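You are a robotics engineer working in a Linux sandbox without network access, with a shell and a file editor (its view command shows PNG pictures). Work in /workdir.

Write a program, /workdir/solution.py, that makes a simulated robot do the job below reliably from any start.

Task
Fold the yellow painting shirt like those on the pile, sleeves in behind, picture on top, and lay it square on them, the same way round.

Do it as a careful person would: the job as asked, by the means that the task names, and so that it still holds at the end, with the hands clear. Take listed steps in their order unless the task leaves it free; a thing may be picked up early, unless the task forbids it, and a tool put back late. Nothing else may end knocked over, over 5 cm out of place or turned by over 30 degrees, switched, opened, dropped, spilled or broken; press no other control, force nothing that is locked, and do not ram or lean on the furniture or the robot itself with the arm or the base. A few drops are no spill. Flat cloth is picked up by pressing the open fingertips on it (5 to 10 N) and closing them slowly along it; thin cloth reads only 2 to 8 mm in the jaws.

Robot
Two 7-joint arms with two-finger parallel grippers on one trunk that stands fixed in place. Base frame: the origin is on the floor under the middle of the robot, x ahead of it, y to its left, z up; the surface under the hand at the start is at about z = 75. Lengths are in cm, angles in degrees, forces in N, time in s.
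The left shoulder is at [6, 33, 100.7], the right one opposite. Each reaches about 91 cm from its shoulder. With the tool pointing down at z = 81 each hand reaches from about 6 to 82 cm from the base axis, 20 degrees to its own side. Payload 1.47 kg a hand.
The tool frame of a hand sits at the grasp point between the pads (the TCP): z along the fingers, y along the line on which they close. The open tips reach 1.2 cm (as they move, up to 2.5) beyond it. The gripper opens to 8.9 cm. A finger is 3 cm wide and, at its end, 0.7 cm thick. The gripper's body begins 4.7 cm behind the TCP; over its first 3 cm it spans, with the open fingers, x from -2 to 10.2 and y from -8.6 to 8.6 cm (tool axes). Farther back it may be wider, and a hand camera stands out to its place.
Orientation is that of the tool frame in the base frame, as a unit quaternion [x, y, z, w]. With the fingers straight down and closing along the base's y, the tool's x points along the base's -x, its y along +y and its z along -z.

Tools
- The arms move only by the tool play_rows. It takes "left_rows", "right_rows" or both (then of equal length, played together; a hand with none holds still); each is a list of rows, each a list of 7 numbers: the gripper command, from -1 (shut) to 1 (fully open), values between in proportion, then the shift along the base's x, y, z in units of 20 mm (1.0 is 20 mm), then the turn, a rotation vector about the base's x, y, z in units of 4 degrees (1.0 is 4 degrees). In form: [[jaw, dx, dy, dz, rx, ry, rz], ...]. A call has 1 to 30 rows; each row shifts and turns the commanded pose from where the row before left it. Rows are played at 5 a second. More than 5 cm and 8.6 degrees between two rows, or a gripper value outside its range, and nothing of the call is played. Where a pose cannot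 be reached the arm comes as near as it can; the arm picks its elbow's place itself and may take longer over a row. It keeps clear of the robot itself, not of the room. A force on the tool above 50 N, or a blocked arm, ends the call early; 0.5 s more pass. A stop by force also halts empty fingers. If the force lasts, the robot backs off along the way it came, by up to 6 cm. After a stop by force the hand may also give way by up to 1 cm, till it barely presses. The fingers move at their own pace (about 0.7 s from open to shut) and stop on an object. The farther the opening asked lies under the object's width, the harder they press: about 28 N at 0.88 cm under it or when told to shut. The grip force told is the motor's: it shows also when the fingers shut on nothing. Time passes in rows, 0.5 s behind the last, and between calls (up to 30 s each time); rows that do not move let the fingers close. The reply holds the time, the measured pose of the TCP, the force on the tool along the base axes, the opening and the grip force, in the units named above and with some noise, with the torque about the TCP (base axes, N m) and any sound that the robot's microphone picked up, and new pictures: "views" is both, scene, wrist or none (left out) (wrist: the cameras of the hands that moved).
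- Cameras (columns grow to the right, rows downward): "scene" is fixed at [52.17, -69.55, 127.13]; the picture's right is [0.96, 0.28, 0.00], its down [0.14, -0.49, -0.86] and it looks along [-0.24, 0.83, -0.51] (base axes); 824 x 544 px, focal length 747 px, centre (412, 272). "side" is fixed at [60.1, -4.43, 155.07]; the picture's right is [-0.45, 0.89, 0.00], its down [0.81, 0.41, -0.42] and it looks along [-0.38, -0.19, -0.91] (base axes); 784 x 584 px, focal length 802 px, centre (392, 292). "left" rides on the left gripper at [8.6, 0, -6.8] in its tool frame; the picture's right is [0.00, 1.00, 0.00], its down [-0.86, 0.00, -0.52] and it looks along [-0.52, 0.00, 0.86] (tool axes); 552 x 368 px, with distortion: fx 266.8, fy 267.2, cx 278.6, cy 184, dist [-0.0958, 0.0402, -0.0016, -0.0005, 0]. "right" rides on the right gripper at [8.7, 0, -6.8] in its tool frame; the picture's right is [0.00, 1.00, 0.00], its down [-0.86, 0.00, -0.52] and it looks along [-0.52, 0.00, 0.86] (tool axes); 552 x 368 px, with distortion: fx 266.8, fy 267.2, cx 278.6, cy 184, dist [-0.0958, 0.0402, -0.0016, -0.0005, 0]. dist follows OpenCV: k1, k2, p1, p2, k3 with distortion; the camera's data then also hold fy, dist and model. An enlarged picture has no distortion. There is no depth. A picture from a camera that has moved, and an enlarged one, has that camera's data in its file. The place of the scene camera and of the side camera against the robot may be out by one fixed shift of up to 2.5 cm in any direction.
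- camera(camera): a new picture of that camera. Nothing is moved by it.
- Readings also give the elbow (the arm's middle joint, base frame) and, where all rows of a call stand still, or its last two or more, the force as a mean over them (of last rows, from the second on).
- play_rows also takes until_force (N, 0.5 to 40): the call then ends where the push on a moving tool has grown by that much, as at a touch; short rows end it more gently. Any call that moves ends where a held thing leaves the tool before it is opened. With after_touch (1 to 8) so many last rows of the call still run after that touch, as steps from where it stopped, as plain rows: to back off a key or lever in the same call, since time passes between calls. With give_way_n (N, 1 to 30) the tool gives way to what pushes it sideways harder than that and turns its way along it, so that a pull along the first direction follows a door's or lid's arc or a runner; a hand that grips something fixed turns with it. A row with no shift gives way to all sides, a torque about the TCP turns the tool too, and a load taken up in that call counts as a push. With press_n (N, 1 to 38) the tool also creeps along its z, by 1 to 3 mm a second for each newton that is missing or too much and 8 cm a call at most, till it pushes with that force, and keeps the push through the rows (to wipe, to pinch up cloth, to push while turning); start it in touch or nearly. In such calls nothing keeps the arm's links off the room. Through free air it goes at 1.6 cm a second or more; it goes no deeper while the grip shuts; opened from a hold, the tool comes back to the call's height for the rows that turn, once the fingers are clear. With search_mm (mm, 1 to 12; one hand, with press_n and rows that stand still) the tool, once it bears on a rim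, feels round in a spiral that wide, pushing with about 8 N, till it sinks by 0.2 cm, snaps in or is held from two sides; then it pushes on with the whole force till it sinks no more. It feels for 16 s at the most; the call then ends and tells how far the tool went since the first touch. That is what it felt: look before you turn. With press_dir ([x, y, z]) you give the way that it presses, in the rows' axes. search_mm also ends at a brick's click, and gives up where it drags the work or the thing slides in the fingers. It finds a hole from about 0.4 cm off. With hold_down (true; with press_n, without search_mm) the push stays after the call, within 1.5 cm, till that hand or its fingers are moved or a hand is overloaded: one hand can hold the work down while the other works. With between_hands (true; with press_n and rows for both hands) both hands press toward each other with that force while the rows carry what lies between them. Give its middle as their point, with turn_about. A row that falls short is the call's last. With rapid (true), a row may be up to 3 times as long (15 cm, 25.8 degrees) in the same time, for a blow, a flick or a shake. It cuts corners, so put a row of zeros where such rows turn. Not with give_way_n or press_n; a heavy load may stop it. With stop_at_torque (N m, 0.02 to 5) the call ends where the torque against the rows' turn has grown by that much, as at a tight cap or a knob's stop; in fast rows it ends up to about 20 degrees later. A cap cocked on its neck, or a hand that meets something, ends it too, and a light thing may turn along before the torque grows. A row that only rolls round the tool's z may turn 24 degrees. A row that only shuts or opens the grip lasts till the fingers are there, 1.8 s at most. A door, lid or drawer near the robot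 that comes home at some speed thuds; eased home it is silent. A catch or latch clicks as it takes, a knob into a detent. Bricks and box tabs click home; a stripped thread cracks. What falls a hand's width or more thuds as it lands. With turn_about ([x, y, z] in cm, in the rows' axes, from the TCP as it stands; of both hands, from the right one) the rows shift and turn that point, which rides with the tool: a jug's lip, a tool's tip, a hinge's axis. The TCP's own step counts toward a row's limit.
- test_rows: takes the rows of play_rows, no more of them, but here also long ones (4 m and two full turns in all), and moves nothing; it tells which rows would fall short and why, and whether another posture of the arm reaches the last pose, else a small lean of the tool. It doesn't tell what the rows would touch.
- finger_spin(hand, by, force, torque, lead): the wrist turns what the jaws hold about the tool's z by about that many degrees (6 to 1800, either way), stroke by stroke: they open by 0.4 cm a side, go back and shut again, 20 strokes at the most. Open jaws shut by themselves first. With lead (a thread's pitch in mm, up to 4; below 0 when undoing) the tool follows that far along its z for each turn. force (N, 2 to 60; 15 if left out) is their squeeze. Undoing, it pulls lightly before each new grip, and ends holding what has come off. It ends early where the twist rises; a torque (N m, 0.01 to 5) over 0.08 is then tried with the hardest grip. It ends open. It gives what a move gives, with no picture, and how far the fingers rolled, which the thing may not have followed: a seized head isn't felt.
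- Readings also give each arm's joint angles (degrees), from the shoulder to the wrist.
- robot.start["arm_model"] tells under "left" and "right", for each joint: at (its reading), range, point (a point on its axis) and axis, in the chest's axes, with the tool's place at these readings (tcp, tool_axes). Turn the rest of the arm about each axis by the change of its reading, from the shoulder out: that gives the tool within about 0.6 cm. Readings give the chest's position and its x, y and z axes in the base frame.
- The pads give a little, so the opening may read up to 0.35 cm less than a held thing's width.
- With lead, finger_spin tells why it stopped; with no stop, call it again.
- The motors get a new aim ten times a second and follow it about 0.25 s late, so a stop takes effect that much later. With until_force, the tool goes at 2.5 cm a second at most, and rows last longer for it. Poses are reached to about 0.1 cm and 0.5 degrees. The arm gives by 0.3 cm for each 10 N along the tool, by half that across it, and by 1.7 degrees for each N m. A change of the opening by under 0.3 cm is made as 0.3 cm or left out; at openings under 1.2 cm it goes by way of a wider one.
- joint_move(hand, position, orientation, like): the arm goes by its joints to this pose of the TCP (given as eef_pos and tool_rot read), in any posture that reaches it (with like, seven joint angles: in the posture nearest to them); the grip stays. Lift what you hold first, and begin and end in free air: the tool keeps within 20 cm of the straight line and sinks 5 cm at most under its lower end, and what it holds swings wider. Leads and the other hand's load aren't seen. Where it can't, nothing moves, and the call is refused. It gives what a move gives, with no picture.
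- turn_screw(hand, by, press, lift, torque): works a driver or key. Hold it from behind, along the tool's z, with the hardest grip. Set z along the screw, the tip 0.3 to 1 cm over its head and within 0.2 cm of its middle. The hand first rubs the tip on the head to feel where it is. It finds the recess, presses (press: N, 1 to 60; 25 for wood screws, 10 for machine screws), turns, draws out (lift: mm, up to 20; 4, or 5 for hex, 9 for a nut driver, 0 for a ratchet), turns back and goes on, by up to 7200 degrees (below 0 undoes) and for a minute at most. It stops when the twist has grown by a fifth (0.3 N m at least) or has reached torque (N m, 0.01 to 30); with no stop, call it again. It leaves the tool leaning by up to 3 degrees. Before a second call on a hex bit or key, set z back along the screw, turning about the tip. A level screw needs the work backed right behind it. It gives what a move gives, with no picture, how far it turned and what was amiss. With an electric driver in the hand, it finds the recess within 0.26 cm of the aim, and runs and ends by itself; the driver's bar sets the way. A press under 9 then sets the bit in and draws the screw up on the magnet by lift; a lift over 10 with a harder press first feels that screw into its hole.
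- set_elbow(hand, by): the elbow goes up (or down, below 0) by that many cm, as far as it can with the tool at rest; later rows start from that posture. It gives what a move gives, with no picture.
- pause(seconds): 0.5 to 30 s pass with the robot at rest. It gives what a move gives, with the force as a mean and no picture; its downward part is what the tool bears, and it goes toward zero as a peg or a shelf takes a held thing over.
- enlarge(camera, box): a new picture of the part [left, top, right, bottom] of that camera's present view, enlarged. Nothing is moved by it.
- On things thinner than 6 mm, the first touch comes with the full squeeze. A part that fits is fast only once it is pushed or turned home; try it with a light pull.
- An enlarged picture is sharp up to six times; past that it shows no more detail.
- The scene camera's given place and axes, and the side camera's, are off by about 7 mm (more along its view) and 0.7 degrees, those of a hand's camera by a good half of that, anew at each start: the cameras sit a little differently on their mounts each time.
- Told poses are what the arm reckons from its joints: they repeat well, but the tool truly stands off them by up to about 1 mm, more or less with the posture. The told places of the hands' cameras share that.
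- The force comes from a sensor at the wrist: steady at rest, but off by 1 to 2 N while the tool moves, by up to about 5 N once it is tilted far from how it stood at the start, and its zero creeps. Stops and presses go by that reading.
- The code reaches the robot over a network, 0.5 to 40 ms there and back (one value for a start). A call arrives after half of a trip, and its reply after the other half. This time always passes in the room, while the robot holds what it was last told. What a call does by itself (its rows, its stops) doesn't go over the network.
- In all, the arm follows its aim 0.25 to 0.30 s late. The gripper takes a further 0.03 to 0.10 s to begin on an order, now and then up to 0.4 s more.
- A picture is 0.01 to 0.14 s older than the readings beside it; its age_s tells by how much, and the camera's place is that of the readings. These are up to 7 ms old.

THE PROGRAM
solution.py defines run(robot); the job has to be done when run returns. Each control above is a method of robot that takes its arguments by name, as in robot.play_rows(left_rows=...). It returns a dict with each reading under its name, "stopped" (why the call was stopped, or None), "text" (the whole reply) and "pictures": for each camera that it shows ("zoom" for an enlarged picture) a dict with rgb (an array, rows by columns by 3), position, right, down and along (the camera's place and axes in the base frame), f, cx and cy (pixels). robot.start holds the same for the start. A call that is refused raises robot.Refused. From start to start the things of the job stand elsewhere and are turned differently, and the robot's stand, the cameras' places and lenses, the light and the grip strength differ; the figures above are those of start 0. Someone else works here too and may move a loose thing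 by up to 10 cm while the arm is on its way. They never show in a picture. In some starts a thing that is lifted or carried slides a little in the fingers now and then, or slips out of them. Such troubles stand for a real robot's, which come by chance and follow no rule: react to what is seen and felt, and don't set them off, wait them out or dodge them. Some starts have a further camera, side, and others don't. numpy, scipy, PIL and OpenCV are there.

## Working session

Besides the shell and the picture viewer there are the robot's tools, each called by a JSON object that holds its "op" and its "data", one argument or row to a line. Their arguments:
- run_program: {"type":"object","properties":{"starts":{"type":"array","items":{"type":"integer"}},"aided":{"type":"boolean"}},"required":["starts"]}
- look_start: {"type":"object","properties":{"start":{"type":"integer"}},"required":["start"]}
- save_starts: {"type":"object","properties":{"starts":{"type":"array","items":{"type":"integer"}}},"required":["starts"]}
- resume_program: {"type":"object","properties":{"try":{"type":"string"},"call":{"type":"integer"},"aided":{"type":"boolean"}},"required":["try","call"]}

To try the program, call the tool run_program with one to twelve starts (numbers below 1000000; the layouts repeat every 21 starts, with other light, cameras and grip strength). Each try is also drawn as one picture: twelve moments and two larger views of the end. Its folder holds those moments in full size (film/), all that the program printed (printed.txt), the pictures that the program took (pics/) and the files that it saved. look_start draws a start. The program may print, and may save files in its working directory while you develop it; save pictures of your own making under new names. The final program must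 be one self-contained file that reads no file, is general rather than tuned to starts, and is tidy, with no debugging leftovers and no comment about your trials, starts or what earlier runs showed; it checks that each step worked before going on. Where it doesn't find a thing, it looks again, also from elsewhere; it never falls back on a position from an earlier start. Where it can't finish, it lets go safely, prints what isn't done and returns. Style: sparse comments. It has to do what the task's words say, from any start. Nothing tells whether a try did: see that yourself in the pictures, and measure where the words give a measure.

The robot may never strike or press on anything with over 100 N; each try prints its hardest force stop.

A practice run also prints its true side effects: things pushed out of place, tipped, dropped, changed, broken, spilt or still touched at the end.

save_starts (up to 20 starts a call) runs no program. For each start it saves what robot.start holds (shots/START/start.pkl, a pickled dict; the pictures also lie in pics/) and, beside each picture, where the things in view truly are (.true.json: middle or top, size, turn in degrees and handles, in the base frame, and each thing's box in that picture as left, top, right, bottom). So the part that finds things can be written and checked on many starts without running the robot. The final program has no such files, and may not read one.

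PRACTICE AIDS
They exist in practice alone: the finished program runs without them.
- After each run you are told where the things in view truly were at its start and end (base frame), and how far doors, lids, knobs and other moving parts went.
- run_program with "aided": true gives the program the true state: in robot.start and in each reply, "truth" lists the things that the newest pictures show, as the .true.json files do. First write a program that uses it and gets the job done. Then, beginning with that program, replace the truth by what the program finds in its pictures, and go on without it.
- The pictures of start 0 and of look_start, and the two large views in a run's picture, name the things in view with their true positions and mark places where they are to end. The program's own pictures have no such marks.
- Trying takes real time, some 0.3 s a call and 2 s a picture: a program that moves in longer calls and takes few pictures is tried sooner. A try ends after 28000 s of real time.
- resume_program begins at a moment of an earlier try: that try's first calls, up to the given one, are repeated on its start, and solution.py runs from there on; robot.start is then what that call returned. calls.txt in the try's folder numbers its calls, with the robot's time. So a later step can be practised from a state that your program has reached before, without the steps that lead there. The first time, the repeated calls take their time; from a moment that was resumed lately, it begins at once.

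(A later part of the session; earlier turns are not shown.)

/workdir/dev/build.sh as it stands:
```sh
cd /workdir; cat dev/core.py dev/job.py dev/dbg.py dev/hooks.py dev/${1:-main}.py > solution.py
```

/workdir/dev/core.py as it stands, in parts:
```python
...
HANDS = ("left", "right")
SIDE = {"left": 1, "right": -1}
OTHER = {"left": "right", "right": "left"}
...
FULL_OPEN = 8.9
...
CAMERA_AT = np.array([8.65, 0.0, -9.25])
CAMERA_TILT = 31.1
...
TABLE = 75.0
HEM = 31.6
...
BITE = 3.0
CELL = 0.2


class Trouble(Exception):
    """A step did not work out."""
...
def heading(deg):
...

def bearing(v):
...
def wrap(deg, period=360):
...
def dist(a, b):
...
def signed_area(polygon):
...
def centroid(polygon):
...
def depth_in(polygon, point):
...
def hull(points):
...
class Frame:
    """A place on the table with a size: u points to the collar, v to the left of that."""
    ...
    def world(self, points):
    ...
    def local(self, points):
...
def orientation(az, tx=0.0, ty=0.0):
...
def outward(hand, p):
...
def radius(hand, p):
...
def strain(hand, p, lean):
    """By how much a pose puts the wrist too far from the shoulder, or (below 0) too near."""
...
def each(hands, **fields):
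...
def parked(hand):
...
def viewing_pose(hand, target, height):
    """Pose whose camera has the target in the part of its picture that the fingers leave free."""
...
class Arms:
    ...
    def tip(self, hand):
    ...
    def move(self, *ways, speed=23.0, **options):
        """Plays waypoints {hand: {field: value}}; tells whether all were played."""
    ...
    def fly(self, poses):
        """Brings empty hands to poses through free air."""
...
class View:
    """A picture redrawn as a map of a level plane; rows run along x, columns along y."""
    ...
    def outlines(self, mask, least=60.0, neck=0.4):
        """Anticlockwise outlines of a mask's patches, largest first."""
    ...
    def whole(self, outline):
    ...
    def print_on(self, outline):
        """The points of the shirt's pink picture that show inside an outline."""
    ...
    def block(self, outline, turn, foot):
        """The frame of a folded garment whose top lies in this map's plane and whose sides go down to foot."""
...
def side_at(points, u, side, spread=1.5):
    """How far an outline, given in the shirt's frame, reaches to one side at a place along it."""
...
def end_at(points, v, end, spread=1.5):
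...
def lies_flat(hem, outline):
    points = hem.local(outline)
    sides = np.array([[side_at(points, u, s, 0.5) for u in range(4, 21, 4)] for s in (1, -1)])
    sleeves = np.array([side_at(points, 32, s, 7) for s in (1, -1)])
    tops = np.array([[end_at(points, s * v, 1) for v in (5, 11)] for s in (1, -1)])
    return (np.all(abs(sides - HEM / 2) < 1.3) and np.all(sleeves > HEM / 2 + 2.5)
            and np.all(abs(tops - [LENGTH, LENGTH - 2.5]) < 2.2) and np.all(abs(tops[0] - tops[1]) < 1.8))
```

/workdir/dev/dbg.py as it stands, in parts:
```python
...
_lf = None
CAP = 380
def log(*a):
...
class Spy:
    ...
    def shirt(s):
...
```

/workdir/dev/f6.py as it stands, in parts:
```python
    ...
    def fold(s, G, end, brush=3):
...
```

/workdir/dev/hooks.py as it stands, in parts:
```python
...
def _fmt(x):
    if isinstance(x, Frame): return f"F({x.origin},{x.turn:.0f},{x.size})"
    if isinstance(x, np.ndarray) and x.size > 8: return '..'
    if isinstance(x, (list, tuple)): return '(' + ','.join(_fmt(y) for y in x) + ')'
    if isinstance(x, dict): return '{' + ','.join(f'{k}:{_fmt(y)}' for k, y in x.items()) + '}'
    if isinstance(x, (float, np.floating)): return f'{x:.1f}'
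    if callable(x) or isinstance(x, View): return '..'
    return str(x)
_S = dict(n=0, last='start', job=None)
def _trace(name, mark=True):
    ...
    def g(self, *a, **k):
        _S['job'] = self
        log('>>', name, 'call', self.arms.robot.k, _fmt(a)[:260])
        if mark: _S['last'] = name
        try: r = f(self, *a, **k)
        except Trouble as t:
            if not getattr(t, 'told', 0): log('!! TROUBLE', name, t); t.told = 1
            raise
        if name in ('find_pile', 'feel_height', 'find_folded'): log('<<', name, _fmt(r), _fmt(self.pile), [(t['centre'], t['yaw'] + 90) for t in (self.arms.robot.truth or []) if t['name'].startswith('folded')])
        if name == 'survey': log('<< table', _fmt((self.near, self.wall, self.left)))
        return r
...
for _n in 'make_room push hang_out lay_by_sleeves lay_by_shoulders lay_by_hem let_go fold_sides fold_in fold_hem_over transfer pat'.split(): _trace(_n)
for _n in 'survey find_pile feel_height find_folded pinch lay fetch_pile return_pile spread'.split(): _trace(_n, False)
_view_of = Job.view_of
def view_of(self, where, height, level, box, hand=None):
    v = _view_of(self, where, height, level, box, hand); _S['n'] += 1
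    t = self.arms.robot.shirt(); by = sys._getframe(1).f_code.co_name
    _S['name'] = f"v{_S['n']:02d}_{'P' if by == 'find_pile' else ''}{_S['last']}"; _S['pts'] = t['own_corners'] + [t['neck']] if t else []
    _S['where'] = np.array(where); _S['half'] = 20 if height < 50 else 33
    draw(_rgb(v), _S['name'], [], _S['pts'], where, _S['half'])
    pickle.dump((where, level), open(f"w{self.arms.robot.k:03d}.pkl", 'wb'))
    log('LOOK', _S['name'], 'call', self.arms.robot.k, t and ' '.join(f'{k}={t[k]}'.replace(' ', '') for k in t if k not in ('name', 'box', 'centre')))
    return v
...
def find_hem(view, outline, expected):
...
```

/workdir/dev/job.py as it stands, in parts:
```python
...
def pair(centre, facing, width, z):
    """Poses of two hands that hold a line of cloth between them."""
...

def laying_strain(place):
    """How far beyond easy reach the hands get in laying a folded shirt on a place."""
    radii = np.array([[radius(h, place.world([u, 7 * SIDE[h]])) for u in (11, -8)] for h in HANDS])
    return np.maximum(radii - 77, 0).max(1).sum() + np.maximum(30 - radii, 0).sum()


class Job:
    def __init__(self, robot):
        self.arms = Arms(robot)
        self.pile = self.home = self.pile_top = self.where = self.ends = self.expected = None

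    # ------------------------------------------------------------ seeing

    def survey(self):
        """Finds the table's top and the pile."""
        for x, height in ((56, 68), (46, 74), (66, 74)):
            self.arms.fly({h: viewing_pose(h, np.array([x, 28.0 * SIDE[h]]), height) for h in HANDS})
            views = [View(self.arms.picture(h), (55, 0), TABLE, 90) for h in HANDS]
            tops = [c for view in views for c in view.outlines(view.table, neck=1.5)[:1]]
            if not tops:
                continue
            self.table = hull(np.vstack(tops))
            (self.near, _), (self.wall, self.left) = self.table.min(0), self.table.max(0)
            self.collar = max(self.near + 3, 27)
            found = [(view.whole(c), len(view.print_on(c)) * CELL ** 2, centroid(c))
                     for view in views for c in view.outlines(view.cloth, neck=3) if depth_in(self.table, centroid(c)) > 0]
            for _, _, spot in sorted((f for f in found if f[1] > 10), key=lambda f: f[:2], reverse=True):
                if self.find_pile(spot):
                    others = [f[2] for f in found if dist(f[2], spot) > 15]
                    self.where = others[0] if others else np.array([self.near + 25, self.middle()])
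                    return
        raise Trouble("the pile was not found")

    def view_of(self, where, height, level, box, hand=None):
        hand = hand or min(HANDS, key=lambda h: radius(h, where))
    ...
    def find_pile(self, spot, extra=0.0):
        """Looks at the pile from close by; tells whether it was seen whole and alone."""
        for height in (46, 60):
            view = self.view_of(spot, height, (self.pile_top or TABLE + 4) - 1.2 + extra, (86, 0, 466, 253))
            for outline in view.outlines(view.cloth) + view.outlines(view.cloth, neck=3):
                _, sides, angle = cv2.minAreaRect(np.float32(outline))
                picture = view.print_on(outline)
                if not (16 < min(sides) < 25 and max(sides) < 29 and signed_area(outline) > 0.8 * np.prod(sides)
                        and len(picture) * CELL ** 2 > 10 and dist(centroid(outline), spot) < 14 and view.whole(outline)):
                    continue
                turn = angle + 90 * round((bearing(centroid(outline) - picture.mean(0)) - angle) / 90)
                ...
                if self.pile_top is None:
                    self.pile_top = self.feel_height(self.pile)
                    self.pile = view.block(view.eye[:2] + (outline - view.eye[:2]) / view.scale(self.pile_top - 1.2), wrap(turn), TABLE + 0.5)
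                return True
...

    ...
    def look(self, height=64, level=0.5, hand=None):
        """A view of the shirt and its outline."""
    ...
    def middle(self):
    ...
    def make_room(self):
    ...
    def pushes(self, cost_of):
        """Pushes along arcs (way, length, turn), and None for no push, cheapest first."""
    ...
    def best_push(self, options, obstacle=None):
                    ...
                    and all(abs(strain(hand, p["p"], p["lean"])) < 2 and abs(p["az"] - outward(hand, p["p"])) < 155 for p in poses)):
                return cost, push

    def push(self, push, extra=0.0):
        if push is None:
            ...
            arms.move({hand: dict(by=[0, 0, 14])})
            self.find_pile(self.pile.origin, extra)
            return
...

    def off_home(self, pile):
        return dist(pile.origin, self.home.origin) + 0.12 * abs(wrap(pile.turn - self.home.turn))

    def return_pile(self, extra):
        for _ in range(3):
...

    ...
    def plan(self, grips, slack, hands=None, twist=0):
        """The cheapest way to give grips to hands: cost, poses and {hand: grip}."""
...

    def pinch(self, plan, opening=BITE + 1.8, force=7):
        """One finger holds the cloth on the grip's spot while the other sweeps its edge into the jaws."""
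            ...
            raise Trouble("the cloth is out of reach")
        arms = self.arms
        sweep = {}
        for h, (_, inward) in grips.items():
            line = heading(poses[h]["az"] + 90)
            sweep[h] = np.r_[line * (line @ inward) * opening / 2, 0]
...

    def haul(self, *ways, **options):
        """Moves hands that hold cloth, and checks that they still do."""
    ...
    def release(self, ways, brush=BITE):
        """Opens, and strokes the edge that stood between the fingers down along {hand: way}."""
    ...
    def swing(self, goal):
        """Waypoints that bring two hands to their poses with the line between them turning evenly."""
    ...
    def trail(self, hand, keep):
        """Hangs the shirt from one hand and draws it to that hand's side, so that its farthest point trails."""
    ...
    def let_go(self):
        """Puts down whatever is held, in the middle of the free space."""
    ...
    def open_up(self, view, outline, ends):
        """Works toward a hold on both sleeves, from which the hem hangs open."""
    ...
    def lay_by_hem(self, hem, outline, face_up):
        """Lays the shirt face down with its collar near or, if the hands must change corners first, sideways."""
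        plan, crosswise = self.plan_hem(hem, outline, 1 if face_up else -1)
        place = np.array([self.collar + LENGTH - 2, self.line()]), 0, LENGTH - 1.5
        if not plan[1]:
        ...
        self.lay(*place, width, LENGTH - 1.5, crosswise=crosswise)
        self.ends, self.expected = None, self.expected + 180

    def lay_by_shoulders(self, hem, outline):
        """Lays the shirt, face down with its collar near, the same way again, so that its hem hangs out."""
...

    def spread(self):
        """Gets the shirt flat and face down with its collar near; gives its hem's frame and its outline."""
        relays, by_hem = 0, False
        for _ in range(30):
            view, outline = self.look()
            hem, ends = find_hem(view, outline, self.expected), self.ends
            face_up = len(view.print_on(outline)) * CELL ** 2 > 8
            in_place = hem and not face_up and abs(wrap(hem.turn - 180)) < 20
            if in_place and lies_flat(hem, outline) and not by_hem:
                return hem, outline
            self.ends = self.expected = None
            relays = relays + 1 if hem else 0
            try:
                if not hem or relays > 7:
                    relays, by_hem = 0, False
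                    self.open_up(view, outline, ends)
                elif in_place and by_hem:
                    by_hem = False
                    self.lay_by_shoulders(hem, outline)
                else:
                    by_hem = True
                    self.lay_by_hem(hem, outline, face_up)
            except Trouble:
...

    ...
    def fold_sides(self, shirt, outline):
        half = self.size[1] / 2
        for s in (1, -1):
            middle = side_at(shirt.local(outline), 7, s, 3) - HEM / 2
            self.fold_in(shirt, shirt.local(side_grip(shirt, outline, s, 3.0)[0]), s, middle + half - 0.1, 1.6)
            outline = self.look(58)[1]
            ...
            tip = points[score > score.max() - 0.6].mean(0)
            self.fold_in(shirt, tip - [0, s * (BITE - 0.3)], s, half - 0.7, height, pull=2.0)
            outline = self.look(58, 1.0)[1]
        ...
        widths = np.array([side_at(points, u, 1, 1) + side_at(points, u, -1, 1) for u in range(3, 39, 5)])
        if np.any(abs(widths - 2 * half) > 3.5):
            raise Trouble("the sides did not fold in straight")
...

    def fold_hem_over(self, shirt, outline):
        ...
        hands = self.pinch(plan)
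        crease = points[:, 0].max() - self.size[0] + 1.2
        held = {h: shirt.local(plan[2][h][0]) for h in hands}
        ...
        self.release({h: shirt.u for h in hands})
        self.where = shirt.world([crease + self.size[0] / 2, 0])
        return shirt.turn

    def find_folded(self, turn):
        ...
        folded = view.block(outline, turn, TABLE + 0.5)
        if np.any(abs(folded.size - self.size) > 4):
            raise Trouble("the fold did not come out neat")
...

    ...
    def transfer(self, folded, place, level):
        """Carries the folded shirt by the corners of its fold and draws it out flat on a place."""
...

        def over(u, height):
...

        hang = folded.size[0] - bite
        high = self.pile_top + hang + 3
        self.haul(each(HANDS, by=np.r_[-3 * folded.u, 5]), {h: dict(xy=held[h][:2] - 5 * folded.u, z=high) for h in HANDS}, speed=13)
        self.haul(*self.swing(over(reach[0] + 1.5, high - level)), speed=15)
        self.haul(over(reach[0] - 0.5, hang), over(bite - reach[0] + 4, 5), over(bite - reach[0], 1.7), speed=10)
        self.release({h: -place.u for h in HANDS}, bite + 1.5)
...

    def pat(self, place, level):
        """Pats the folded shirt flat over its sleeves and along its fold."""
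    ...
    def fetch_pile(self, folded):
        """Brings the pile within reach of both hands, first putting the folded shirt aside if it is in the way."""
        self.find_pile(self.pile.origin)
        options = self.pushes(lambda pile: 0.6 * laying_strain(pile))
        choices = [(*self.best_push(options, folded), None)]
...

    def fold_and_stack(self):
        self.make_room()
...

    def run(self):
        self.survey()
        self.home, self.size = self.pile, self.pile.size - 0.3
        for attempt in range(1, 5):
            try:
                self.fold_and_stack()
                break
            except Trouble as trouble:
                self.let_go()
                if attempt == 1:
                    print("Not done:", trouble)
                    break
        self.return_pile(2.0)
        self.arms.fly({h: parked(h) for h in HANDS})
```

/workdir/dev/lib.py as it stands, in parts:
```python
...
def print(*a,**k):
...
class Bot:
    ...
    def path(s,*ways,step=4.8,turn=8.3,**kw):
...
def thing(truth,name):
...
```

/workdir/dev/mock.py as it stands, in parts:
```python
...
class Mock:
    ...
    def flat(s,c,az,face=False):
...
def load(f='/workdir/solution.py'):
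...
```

```bash
cd /workdir; cp dev/job.py dev/job_v3.py; cp dev/core.py dev/core_v3.py; python3 - <<'P'
import re
s=open('dev/job.py').read()
def rep(a,b,n=1):
    global s
    assert s.count(a)>=1,a
    s=s.replace(a,b)
def method(name,new):
    global s
    m=re.search(r'    def %s\(.*?(?=\n    def |\n    # -----|\Z)'%name,s,re.S)
    s=s[:m.start()]+new.lstrip('\n')+s[m.end():] if new else s[:m.start()]+s[m.end()+1:]

rep("self.collar = max(self.near + 3, 27)","self.collar = float(np.clip(self.near + 2, 27, 36))")
method('__init__','''
    def __init__(self, robot):
        self.arms = Arms(robot)
        self.table = self.near = self.wall = self.left = self.collar = None
        self.pile = self.home = self.pile_top = self.picture = None
        self.where = self.ends = self.expected = None
''')
method('survey','''
    def survey(self):
        """Finds the table's top, the pile and, roughly, the shirt."""
        for x, height in ((56, 68), (46, 74), (66, 74)):
            self.arms.fly({h: viewing_pose(h, np.array([x, 28.0 * SIDE[h]]), height) for h in HANDS})
            views = [View(self.arms.picture(h), (55, 0), TABLE, 90) for h in HANDS]
            tops = [c for view in views for c in view.outlines(view.table, neck=1.5)[:1]]
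            if not tops:
                continue
            self.table = hull(np.vstack(tops))
            (self.near, _), (self.wall, self.left) = self.table.min(0), self.table.max(0)
            self.collar = float(np.clip(self.near + 2, 27, 36))
            found = [(view.whole(c), len(view.print_on(c)) * CELL ** 2, centroid(c))
                     for view in views for c in view.outlines(view.cloth, neck=3) if depth_in(self.table, centroid(c)) > 0]
            for _, _, spot in sorted((f for f in found if f[1] > 10), key=lambda f: f[:2], reverse=True):
                if self.measure_pile(spot):
                    others = [f[2] for f in found if dist(f[2], spot) > 15]
                    self.where = others[0] if others else np.array([self.near + 25, self.middle()])
                    return
        raise Trouble("the pile was not found")
''')
method('find_pile','''
    def sight(self, spot, top):
        """Frame, outline and picture of the folded shirts at a spot, if they show whole and alone."""
        for height in (46, 60):
            view = self.view_of(spot, height, top - 1.2, (86, 0, 466, 253))
            for outline in view.outlines(view.cloth) + view.outlines(view.cloth, neck=3):
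                _, sides, angle = cv2.minAreaRect(np.float32(outline))
                picture = view.print_on(outline)
                if (16 < min(sides) < 25 and max(sides) < 29 and signed_area(outline) > 0.8 * np.prod(sides)
                        and len(picture) * CELL ** 2 > 10 and dist(centroid(outline), spot) < 14 and view.whole(outline)):
                    turn = angle + 90 * round((bearing(centroid(outline) - picture.mean(0)) - angle) / 90)
                    return view.block(outline, wrap(turn), TABLE + 0.5), outline, picture
        return None

    def measure_pile(self, spot):
        """Takes the pile's height, size and place, and where its picture sits."""
        for _ in range(3):
            rough = self.sight(spot, TABLE + 4)
            if rough is None:
                return False
            self.pile_top = self.feel_height(rough[0].origin)
            seen = self.sight(rough[0].origin, self.pile_top)
            if seen and dist(seen[0].origin, rough[0].origin) < 2:
                self.home = self.pile = seen[0]
                self.picture = self.pile.local(seen[2])
                return True
        return False

    def find_pile(self, load=0.0):
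        seen = self.sight(self.pile.origin, self.pile_top + load)
        if seen:
            self.pile = Frame(seen[0].origin, seen[0].turn, self.home.size)
        return bool(seen)

    def follow_pile(self):
        """Looks at the bare pile again; if someone has moved it, it belongs there from now on."""
        before = self.pile
        if self.find_pile() and apart(before, self.pile) > 3:
            self.home = Frame(self.home.origin + self.pile.origin - before.origin,
                              self.home.turn + self.pile.turn - before.turn, self.home.size)
''')
method('feel_height','''
    def feel_height(self, spot):
        hand = min(HANDS, key=lambda h: radius(h, spot))
        self.arms.fly({hand: dict(p=np.r_[spot, TABLE + 11], az=outward(hand, spot), lean=(0, 0), w=1.5)})
        self.arms.move({hand: dict(z=TABLE)}, speed=5, until_force=3)
        height = self.arms.tip(hand)[2] + 0.03 * self.arms.reply[hand + "_force"][2]
        self.arms.move({hand: dict(by=[0, 0, 8])})
        return height
''')
rep('''def laying_strain(place):''','''def apart(a, b):
    """How far one frame is from another, its turn counted in."""
    return dist(a.origin, b.origin) + 0.12 * abs(wrap(a.turn - b.turn))


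def laying_strain(place):''')
rep('''                return cost, push

    def push(self, push, extra=0.0):''','''                return cost, push

    def push(self, push, load=0.0):''')
rep("self.find_pile(self.pile.origin, extra)","self.find_pile(load)")
method('off_home','')
method('return_pile','''
    def return_pile(self, load):
        for limit in (2.0, 3.2, 3.2, 3.2):
            if apart(self.pile, self.home) > limit:
                self.push(self.best_push(self.pushes(lambda pile: 2 * apart(pile, self.home)))[1], load)
''')
rep("def pinch(self, plan, opening=BITE + 1.8, force=7):","def pinch(self, plan, opening=BITE + 1.8, force=7, level=TABLE):")
rep('''        arms = self.arms
        sweep = {}
''','''        arms = self.arms
        poses = {h: dict(pose, p=pose["p"] + [0, 0, level - TABLE]) for h, pose in poses.items()}
        sweep = {}
''')
method('lay','''
    def lay(self, end, facing, length, width, drop, crosswise=False):
        """Lifts the shirt by both hands and draws it out flat along the table to end."""
        arms = self.arms
        ahead = heading(facing)
        now = wrap(bearing(arms.tip("left") - arms.tip("right")) - 90)
        twist = {h: 90 * np.sign(-facing or arms.pose[h][3] - now) * crosswise for h in HANDS}

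        def at(back, height):
            poses = pair(end - back * ahead, facing, width, TABLE + height)
            return {h: dict(pose, az=facing + twist[h]) for h, pose in poses.items()}

        self.haul(each(HANDS, by=[0, 0, 5]), *self.swing(at(length + 4, drop + 5)))
        self.haul(at(length - 1, drop - 2), at(8, 5), {**at(0, 1.5), "speed": 12})
        self.ends, self.expected = [arms.tip(h)[:2] for h in HANDS], facing
        self.release({h: ahead if crosswise else SIDE[h] * heading(facing + 90) for h in HANDS})
        self.where = end - length / 2 * ahead
''')
rep('''        self.ends, self.expected = None, self.expected + 180
''','''        self.ends, self.expected = None, self.expected + 180
        return not crosswise
''')
rep('''"""Lays the shirt face down with its collar near or, if the hands must change corners first, sideways."""''',
'''"""Lays the shirt face down with its collar near or, if the hands must change corners first, sideways.

        Tells whether it was held by its side edges, which leaves the hem flat."""''')
method('lay_by_shoulders','')
method('spread','''
    def spread(self):
        """Gets the shirt flat and face down with its collar near; gives its hem's frame and its outline."""
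        relays, settled = 0, False
        for _ in range(25):
            view, outline = self.look()
            hem, ends = find_hem(view, outline, self.expected), self.ends
            face_up = len(view.print_on(outline)) * CELL ** 2 > 8
            if hem and settled and not face_up and abs(wrap(hem.turn - 180)) < 20 and lies_flat(hem, outline):
                return hem, outline
            self.ends = self.expected = None
            relays, settled = (relays + 1) % 8 if hem else 0, False
            try:
                if relays:
                    settled = self.lay_by_hem(hem, outline, face_up)
                else:
                    self.open_up(view, outline, ends)
            except Trouble:
                self.let_go()
                self.follow_pile()
        raise Trouble("the shirt could not be spread flat")
''')
rep("half = self.size[1] / 2","half = self.home.size[1] / 2")
rep("s, middle + half - 0.1, 1.6)","s, middle + half - 1.3, 1.6)")
rep("s, half - 0.7, height, pull=2.0)","s, half, height, pull=2.0)")
rep("if np.any(abs(widths - 2 * half) > 3.5):","if np.any(abs(widths - 2 * half + 1) > 3):")
rep("crease = points[:, 0].max() - self.size[0] + 1.2","crease = points[:, 0].max() - self.home.size[0] + 1.3")
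rep("crease + self.size[0] / 2","crease + self.home.size[0] / 2")
rep("if np.any(abs(folded.size - self.size) > 4):","if np.any(abs(folded.size - self.home.size) > 4):")
rep('''        hang = folded.size[0] - bite
''','''        hang = folded.size[0] - bite
        end = bite + 2.2 - self.home.size[0] / 2
''')
rep("self.swing(over(reach[0] + 1.5, high - level))","self.swing(over(end + hang + 1.5, high - level))")
rep("self.haul(over(reach[0] - 0.5, hang), over(bite - reach[0] + 4, 5), over(bite - reach[0], 1.7), speed=10)","self.haul(over(end + hang - 0.5, hang), over(end + 4, 5), over(end, 1.7), speed=10)")
rep('''        self.find_pile(self.pile.origin)
        options''','''        self.follow_pile()
        options''')
method('fold_and_stack','''
    def inspect(self):
        """By how much the shirt on the pile is out, as a share of what is allowed."""
        seen = self.sight(self.pile.origin, self.pile_top + 2.5)
        if seen is None:
            return np.inf
        stack, outline, picture = seen
        points, half = self.pile.local(outline), self.home.size / 2 + 0.2
        edges = np.max(np.r_[points.max(0) - half, -points.min(0) - half])
        shift = np.max(abs(self.pile.local(picture).mean(0) - self.picture.mean(0)))
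        hidden = 1 - len(picture) / len(self.picture)
        return max(edges / 2.5, shift / 2.5, np.max(stack.size - self.home.size) / 2.5, jut(stack, outline) / 1.5, hidden / 0.35)

    def take_off(self):
        """Takes the shirt off the pile if it lies there."""
        for _ in range(3):
            spot = self.pile.world([-3, 0])
            level = self.feel_height(spot)
            if abs(level - self.pile_top) < 0.3 or level < TABLE + 0.3:
                return
            try:
                hand, = self.pinch(self.plan([(spot, self.pile.v)], 60), opening=6, level=level)
                self.arms.fly({OTHER[hand]: parked(OTHER[hand])})
                self.trail(hand, keep=False)
            except Trouble:
                self.let_go()

    def fold_and_stack(self):
        self.make_room()
        turn = self.fold_hem_over(*self.fold_sides(*self.spread()))
        folded = self.fetch_pile(self.find_folded(turn))
        self.transfer(folded, self.pile, self.pile_top)
        self.pat(self.pile, self.pile_top)
        return self.inspect()
''')
method('run','''
    def run(self):
        self.survey()
        flaw = "the shirt is not folded"
        for attempt, allowed in enumerate(ALLOWED):
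            try:
                if attempt:
                    self.take_off()
                    self.follow_pile()
                if self.fold_and_stack() < allowed:
                    flaw = None
                    break
                flaw = "the shirt does not lie neat and square on the pile"
            except Trouble as trouble:
                flaw = str(trouble)
                self.let_go()
        self.return_pile(2.5)
        self.arms.fly({h: parked(h) for h in HANDS})
        if flaw:
            print("Not done:", flaw)
''')
open('dev/job.py','w').write(s)

s=open('dev/core.py').read()
rep('''    return (np.all(abs(sides - HEM / 2) < 1.3) and''','''    corners = min(depth_in(outline, hem.world([0, s * HEM / 2])) for s in (1, -1))
    return (corners > -1.6 and np.all(abs(sides - HEM / 2) < 1.3) and''')
s+='''

def jut(folded, outline):
    """How far anything stands out from the straight run of a folded shirt's sides and fold."""
    points, (length, width) = folded.local(outline), folded.size / 2 - 2
    along, across = np.linspace(-length, length, 18), np.linspace(-width, width, 14)
    edges = [(along, [side_at(points, u, s, 0.6) for u in along]) for s in (1, -1)]
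    edges.append((across, [-end_at(points, v, -1, 0.6) for v in across]))
    return max(np.max(reach - np.polyval(np.polyfit(at, reach, 1), at)) for at, reach in edges)
'''
rep("CELL = 0.2\n","CELL = 0.2\nALLOWED = (0.85, 1.0)\n")
open('dev/core.py','w').write(s)

s=open('dev/hooks.py').read()
rep("lay_by_shoulders ","take_off ")
rep("'survey find_pile feel_height find_folded pinch lay fetch_pile return_pile spread'","'survey find_pile measure_pile follow_pile inspect feel_height find_folded pinch lay fetch_pile return_pile spread'")
rep("('find_pile', 'feel_height', 'find_folded')","('find_pile', 'measure_pile', 'feel_height', 'find_folded', 'inspect')")
rep("by == 'find_pile'","by == 'sight'")
rep("    if isinstance(x, (float, np.floating)): return f'{x:.1f}'","    if isinstance(x, (float, np.floating)): return f'{x:.2f}' if abs(x) < 3 else f'{x:.1f}'")
s+='''

def side_view(j, at0, level, name):
    h = 'left' if at0[1] > -12 else 'right'
    best = None
    for b in range(0, 360, 15):
        at = np.r_[at0 + 27 * heading(b), level + 15]
        d = np.r_[at0, level + 1] - at; az = outward(h, at) + wrap(bearing(d) - outward(h, at)); pitch = np.degrees(np.arctan2(np.hypot(*d[:2]), -d[2]))
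        lean = heading(az) * min(pitch + CAMERA_TILT - 12, 66)
        p = at - orientation(az, *lean).apply(CAMERA_AT) + [0, 0, 4]
        c = 10 * abs(strain(h, p, lean)) + abs(az - outward(h, at)) * .3 + abs(abs(wrap(b - j.pile.turn)) - 110) * .5
        if best is None or c < best[0]: best = c, dict(p=p, az=az, lean=lean, w=FULL_OPEN)
    j.arms.fly({h: best[1], OTHER[h]: parked(OTHER[h])})
    cv2.imwrite(f"v{_S['n']:02d}_z{name}.jpg", j.arms.picture(h, (126, 0, 426, 300))['rgb'][..., ::-1])
    j.arms.move({h: dict(by=[0, 0, 12])})
_sight = Job.sight
def sight(self, spot, top):
    r = _sight(self, spot, top)
    if r and sys._getframe(1).f_code.co_name == 'inspect':
        stack, outline, picture = r; p = self.pile.local(outline); half = self.home.size / 2 + .2
        log('STACK', 'edges', np.r_[p.max(0) - half, -p.min(0) - half], 'print', self.pile.local(picture).mean(0) - self.picture.mean(0), 'size', stack.size - self.home.size, f'turn {wrap(stack.turn - self.pile.turn):.0f} jut {jut(stack, outline):.2f} area {len(picture) / len(self.picture):.2f}')
    return r
Job.sight = sight
_inspect = Job.inspect
def inspect(self):
    r = _inspect(self)
    if SIDEVIEW: side_view(self, self.pile.origin, self.pile_top, 'side')
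    return r
Job.inspect = inspect
SIDEVIEW = False
'''
open('dev/hooks.py','w').write(s)
s=open('dev/dbg.py').read(); rep("CAP = 380","CAP = 620"); open('dev/dbg.py','w').write(s)
P
cat > dev/mock2.py <<'P'
import sys,os; sys.path.insert(0,'/workdir/dev')
from mock import *
m=load(); J=m.Job; R=[None]
def after(name,g):
    f=getattr(J,name)
    def h(self,*a,**k):
        r=f(self,*a,**k); g(self,R[0],*a,**k); return r
    setattr(J,name,h)
def rect(F,a,b,w): return F.world([(a,w),(b,w),(b,-w),(a,-w)])
def ho(j,r,*a): r.flat(j.where,np.random.choice([0,0,0,180,90,-90])+np.random.uniform(-20,20),np.random.rand()<.5)
after('hang_out',ho)
def lay(j,r,end,facing,length,width,drop=None,crosswise=False):
    r.flat(end-19*m.heading(facing),facing+180,abs(facing)>1)
after('lay',lay)
cnt=[0]
def fi(j,r,shirt,*a,**k):
    cnt[0]+=1
    if cnt[0]%4==0: r.cloth=rect(shirt,0,42.5,9)
after('fold_in',fi)
def fc(j,r,shirt,o):
    F=m.Frame(j.where,shirt.turn); r.cloth=rect(F,-10.5,10.5,9.5); r.pink=None
after('fold_hem_over',fc)
def tr(j,r,folded,F,level): r.cloth=rect(F,-11,11,9.5); r.pink=rect(F,-10,0,4)
after('transfer',tr)
fp=J.sight
def sight(self,spot,top):
    if self.pile is not None:
        if getattr(R[0],'on',0): R[0].cloth=rect(self.pile,-11,11,9.5); R[0].pink=None
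        R[0].pile=dict(centre=[*self.pile.origin,79.2],yaw=self.pile.turn-90)
    return fp(self,spot,top)
J.sight=sight
after('pat',lambda j,r,*a: setattr(r,'on',1))
for n in map(int,sys.argv[1:]):
    os.makedirs(f'/tmp/mock/0_start{n}',exist_ok=True); os.chdir(f'/tmp/mock/0_start{n}'); print('=====',n); R[0]=Mock(n); cnt[0]=0; np.random.seed(n)
    t=thing(R[0].things,'yellow')[0]; t.setdefault('neck',[0,0,0]); t.setdefault('own_corners',[[0,0,0]]*4)
    m.run(R[0])
P
sh dev/build.sh; time python3 dev/mock2.py $(seq 0 20) > /tmp/mock.txt 2>&1; grep -E "^=====|^>> (push|transfer)|^!!|EXC|Error|Not done|<< inspect" /tmp/mock.txt | cut -c1-150
```

```text
===== 0
>> push call 96 ((90,15,16))
>> transfer call 104 (F([38.7 -5.1],-180,[20.6 18.6]),F([ 35.2 -43.3],11,[24.  19.8]),79.2)
<< inspect 0.35 F([ 35.2 -43.3],11,[24.  19.8]) [([36.0, -58.2, 78.1], -5.0), ([37.0, -58.3, 76.0], -8.0)]
>> push call 118 ((-90,15,-16),2.50)
===== 1
>> push call 80 (None)
>> transfer call 80 (F([38.5 -0.1],-180,[20.8 18.8]),F([ 37.5 -41.9],22,[23.7 19.8]),79.2)
<< inspect 0.33 F([ 37.5 -41.9],22,[23.7 19.8]) [([37.6, -41.8, 78.1], 21.0), ([38.4, -40.9, 76.0], 18.0)]
===== 2
>> push call 90 ((90,16,20))
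>> transfer call 98 (F([47.5 -9.9],-180,[20.6 18.6]),F([ 48.4 -36.8],28,[23.8 19.8]),79.2)
<< inspect 0.29 F([ 48.4 -36.8],28,[23.8 19.8]) [([53.4, -51.9, 78.1], 8.0), ([54.5, -50.9, 76.0], 5.0)]
>> push call 112 ((-90,16,-20),2.50)
===== 3
>> push call 10 ((-90,15,-20))
>> push call 96 ((90,15,36))
>> transfer call 104 (F([47.5 13.1],180,[20.6 18.6]),F([67.  -6.9],50,[23.8 19.8]),79.2)
<< inspect 0.31 F([67.  -6.9],50,[23.8 19.8]) [([69.0, -5.6, 78.1], 34.0), ([69.5, -5.1, 76.0], 31.0)]
>> push call 118 (None,2.50)
>> push call 118 (None,2.50)
>> push call 118 (None,2.50)
>> push call 118 (None,2.50)
===== 4
>> push call 96 ((90,20,4))
>> transfer call 104 (F([43.7 -7.1],-180,[20.8 18.6]),F([ 43.7 -36.7],11,[24.  19.7]),79.2)
<< inspect 0.33 F([ 43.7 -36.7],11,[24.  19.7]) [([46.8, -56.5, 78.1], 7.0), ([48.0, -55.6, 76.0], 4.0)]
>> push call 118 ((-90,20,-4),2.50)
===== 5
>> push call 88 ((90,12,0))
>> transfer call 96 (F([38.5 -0.1],-180,[20.6 18.6]),F([ 38.9 -40.8],14,[23.8 19.9]),79.2)
<< inspect 0.38 F([ 38.9 -40.8],14,[23.8 19.9]) [([41.9, -52.3, 78.1], 13.0), ([42.9, -51.0, 76.0], 11.0)]
>> push call 110 ((-90,12,0),2.50)
===== 6
>> push call 88 ((90,21,32))
>> transfer call 96 (F([43.6 -0.2],-179,[21. 19.]),F([ 56.5 -28.1],22,[23.9 19.8]),79.2)
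<< inspect 0.25 F([ 56.5 -28.1],22,[23.9 19.8]) [([59.0, -48.6, 78.1], -10.0), ([59.9, -48.9, 76.0], -13.0)]
>> push call 110 ((-90,21,-32),2.50)
===== 7
>> push call 96 (None)
>> transfer call 96 (F([43.6  3.5],180,[20.6 18.6]),F([ 45.1 -34.8],8,[24.  19.9]),79.2)
<< inspect 0.36 F([ 45.1 -34.8],8,[24.  19.9]) [([45.2, -34.8, 78.1], 7.0), ([46.4, -33.9, 76.0], 5.0)]
===== 8
>> push call 80 ((90,21,16))
>> transfer call 88 (F([38.5 -0.1],-180,[20.6 18.6]),F([ 47.7 -33.5],11,[23.9 19.7]),79.2)
<< inspect 0.29 F([ 47.7 -33.5],11,[23.9 19.7]) [([48.8, -54.3, 78.1], -6.0), ([49.8, -54.6, 76.0], -9.0)]
>> push call 102 ((-90,21,-16),2.50)
===== 9
>> push call 96 ((90,9,4))
>> transfer call 104 (F([38.7  1.1],180,[20.6 18.6]),F([ 46.2 -29.1],-8,[24.  19.8]),79.2)
<< inspect 0.32 F([ 46.2 -29.1],-8,[24.  19.8]) [([44.8, -38.0, 78.1], -12.0), ([45.8, -38.1, 76.0], -15.0)]
>> push call 118 ((-90,9,-4),2.50)
===== 10
>> push call 10 ((-90,13,12))
>> push call 88 (None)
>> transfer call 88 (F([47.6 13.8],179,[21. 19.]),F([ 49.2 -25.6],-12,[23.8 19.9]),79.2)
<< inspect 0.30 F([ 49.2 -25.6],-12,[23.8 19.9]) [([53.3, -13.2, 78.1], -24.0), ([54.2, -12.8, 76.0], -27.0)]
>> push call 102 ((90,13,-12),2.50)
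===== 11
>> push call 10 ((-90,4,0))
>> push call 94 ((90,12,24))
>> transfer call 102 (F([41.6 13.1],-180,[20.8 18.6]),F([ 62.2 -14.8],8,[24.  19.7]),79.2)
<< inspect 0.34 F([ 62.2 -14.8],8,[24.  19.7]) [([62.6, -22.8, 78.1], -16.0), ([63.5, -22.7, 76.0], -18.0)]
>> push call 116 ((-90,8,-20),2.50)
===== 12
>> push call 90 ((90,24,24))
>> transfer call 98 (F([ 47.8 -14.8],179,[20.8 19. ]),F([ 51.1 -41.9],35,[23.9 19.9]),79.2)
!!! left short by 0.7 -> [ 37.  -41.5  92.6] [ 90.  62. -48.  53.  50.  48. 172.]
<< inspect 0.33 F([ 51.1 -41.9],35,[23.9 19.9]) [([60.4, -63.8, 78.1], 11.0), ([61.4, -62.6, 76.0], 8.0)]
>> push call 112 ((-90,24,-24),2.50)
===== 13
>> push call 88 ((90,14,0))
>> transfer call 96 (F([47.5  0.1],180,[20.6 18.6]),F([ 55.2 -31.4],30,[23.6 19.8]),79.2)
<< inspect 0.33 F([ 55.2 -31.4],30,[23.6 19.8]) [([62.3, -43.4, 78.1], 30.0), ([62.9, -42.9, 76.0], 28.0)]
>> push call 110 ((-90,14,0),2.50)
===== 14
>> push call 90 ((90,10,0))
>> transfer call 98 (F([47.6  5.2],-179,[21. 19.]),F([ 59.9 -21.4],17,[23.9 19.9]),79.2)
<< inspect 0.32 F([ 59.9 -21.4],17,[23.9 19.9]) [([63.0, -31.0, 78.1], 17.0), ([63.9, -29.9, 76.0], 15.0)]
>> push call 112 ((-90,10,0),2.50)
===== 15
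>> push call 80 ((90,10,0))
>> transfer call 88 (F([43.6 -0.2],-179,[21. 19.]),F([ 51.6 -32.2],20,[23.8 19.9]),79.2)
<< inspect 0.34 F([ 51.6 -32.2],20,[23.8 19.9]) [([55.1, -41.5, 78.1], 20.0), ([56.0, -40.6, 76.0], 17.0)]
>> push call 102 ((-90,10,0),2.50)
===== 16
>> transfer call 90 (F([ 47.6 -14.8],179,[20.8 19. ]),F([50. -2.],0,[20.8 19. ]),75.0)
>> push call 97 ((90,40,60))
>> transfer call 106 (F([50. -2.],0,[21.8 19. ]),F([ 64.3 -25.1],34,[23.7 19.7]),79.2)
<< inspect 0.28 F([ 64.3 -25.1],34,[23.7 19.7]) [([67.0, -63.4, 78.1], -26.0), ([67.9, -63.0, 76.0], -29.0)]
>> push call 120 ((-90,40,-60),2.50)
===== 17
>> push call 80 ((90,9,4))
>> transfer call 88 (F([40.5  0.1],180,[20.6 18.6]),F([ 46.6 -34.5],12,[23.9 19.9]),79.2)
<< inspect 0.33 F([ 46.6 -34.5],12,[23.9 19.9]) [([48.2, -43.4, 78.1], 8.0), ([49.4, -42.4, 76.0], 5.0)]
>> push call 102 ((-90,9,-4),2.50)
===== 18
>> push call 80 ((90,14,12))
>> transfer call 88 (F([44.6 -6.1],-180,[20.6 18.6]),F([ 49.4 -31.4],9,[24.  19.7]),79.2)
<< inspect 0.31 F([ 49.4 -31.4],9,[24.  19.7]) [([50.5, -45.3, 78.1], -2.0), ([51.5, -45.2, 76.0], -5.0)]
>> push call 102 ((-90,14,-12),2.50)
===== 19
>> push call 96 (None)
>> transfer call 96 (F([38.7 -0.9],-180,[20.8 18.8]),F([ 37.9 -40. ],4,[23.8 19.8]),79.2)
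<< inspect 0.34 F([ 37.9 -40. ],4,[23.8 19.8]) [([37.9, -39.9, 78.1], 4.0), ([39.1, -39.2, 76.0], 2.0)]
===== 20
>> push call 10 ((-90,6,0))
>> push call 86 (None)
>> transfer call 86 (F([38.6 11.2],-179,[21. 19.]),F([ 49.4 -27.4],32,[23.8 19.9]),79.2)
<< inspect 0.31 F([ 49.4 -27.4],32,[23.8 19.9]) [([46.5, -22.1, 78.1], 31.0), ([47.0, -21.6, 76.0], 29.0)]
>> push call 100 ((90,6,0),2.50)
real	1m21.280s
user	1m21.093s
sys	0m2.473s
```

```bash
cd /workdir; python3 - <<'P'
s=open('dev/hooks.py').read()
s=s.replace("    if SIDEVIEW: side_view(self, self.pile.origin, self.pile_top, 'side')\n","    try:\n        if os.path.exists('printed.txt'): side_view(self, self.pile.origin, self.pile_top + 1.5, 'side')\n    except Trouble: pass\n").replace("SIDEVIEW = False\n","")
open('dev/hooks.py','w').write(s)
P
sh dev/build.sh; python3 dev/mock2.py 3 | tail -2 | cut -c1-100
```

```text
>> push call 118 (None,2.50)
#119 fly t=206.1(+1.9,7r) R=4 |l [ 38.   45.  111.4] e=0.0 F[0 0 0] w=2.6 J[29,-33,-34,116,-18,92,19
```

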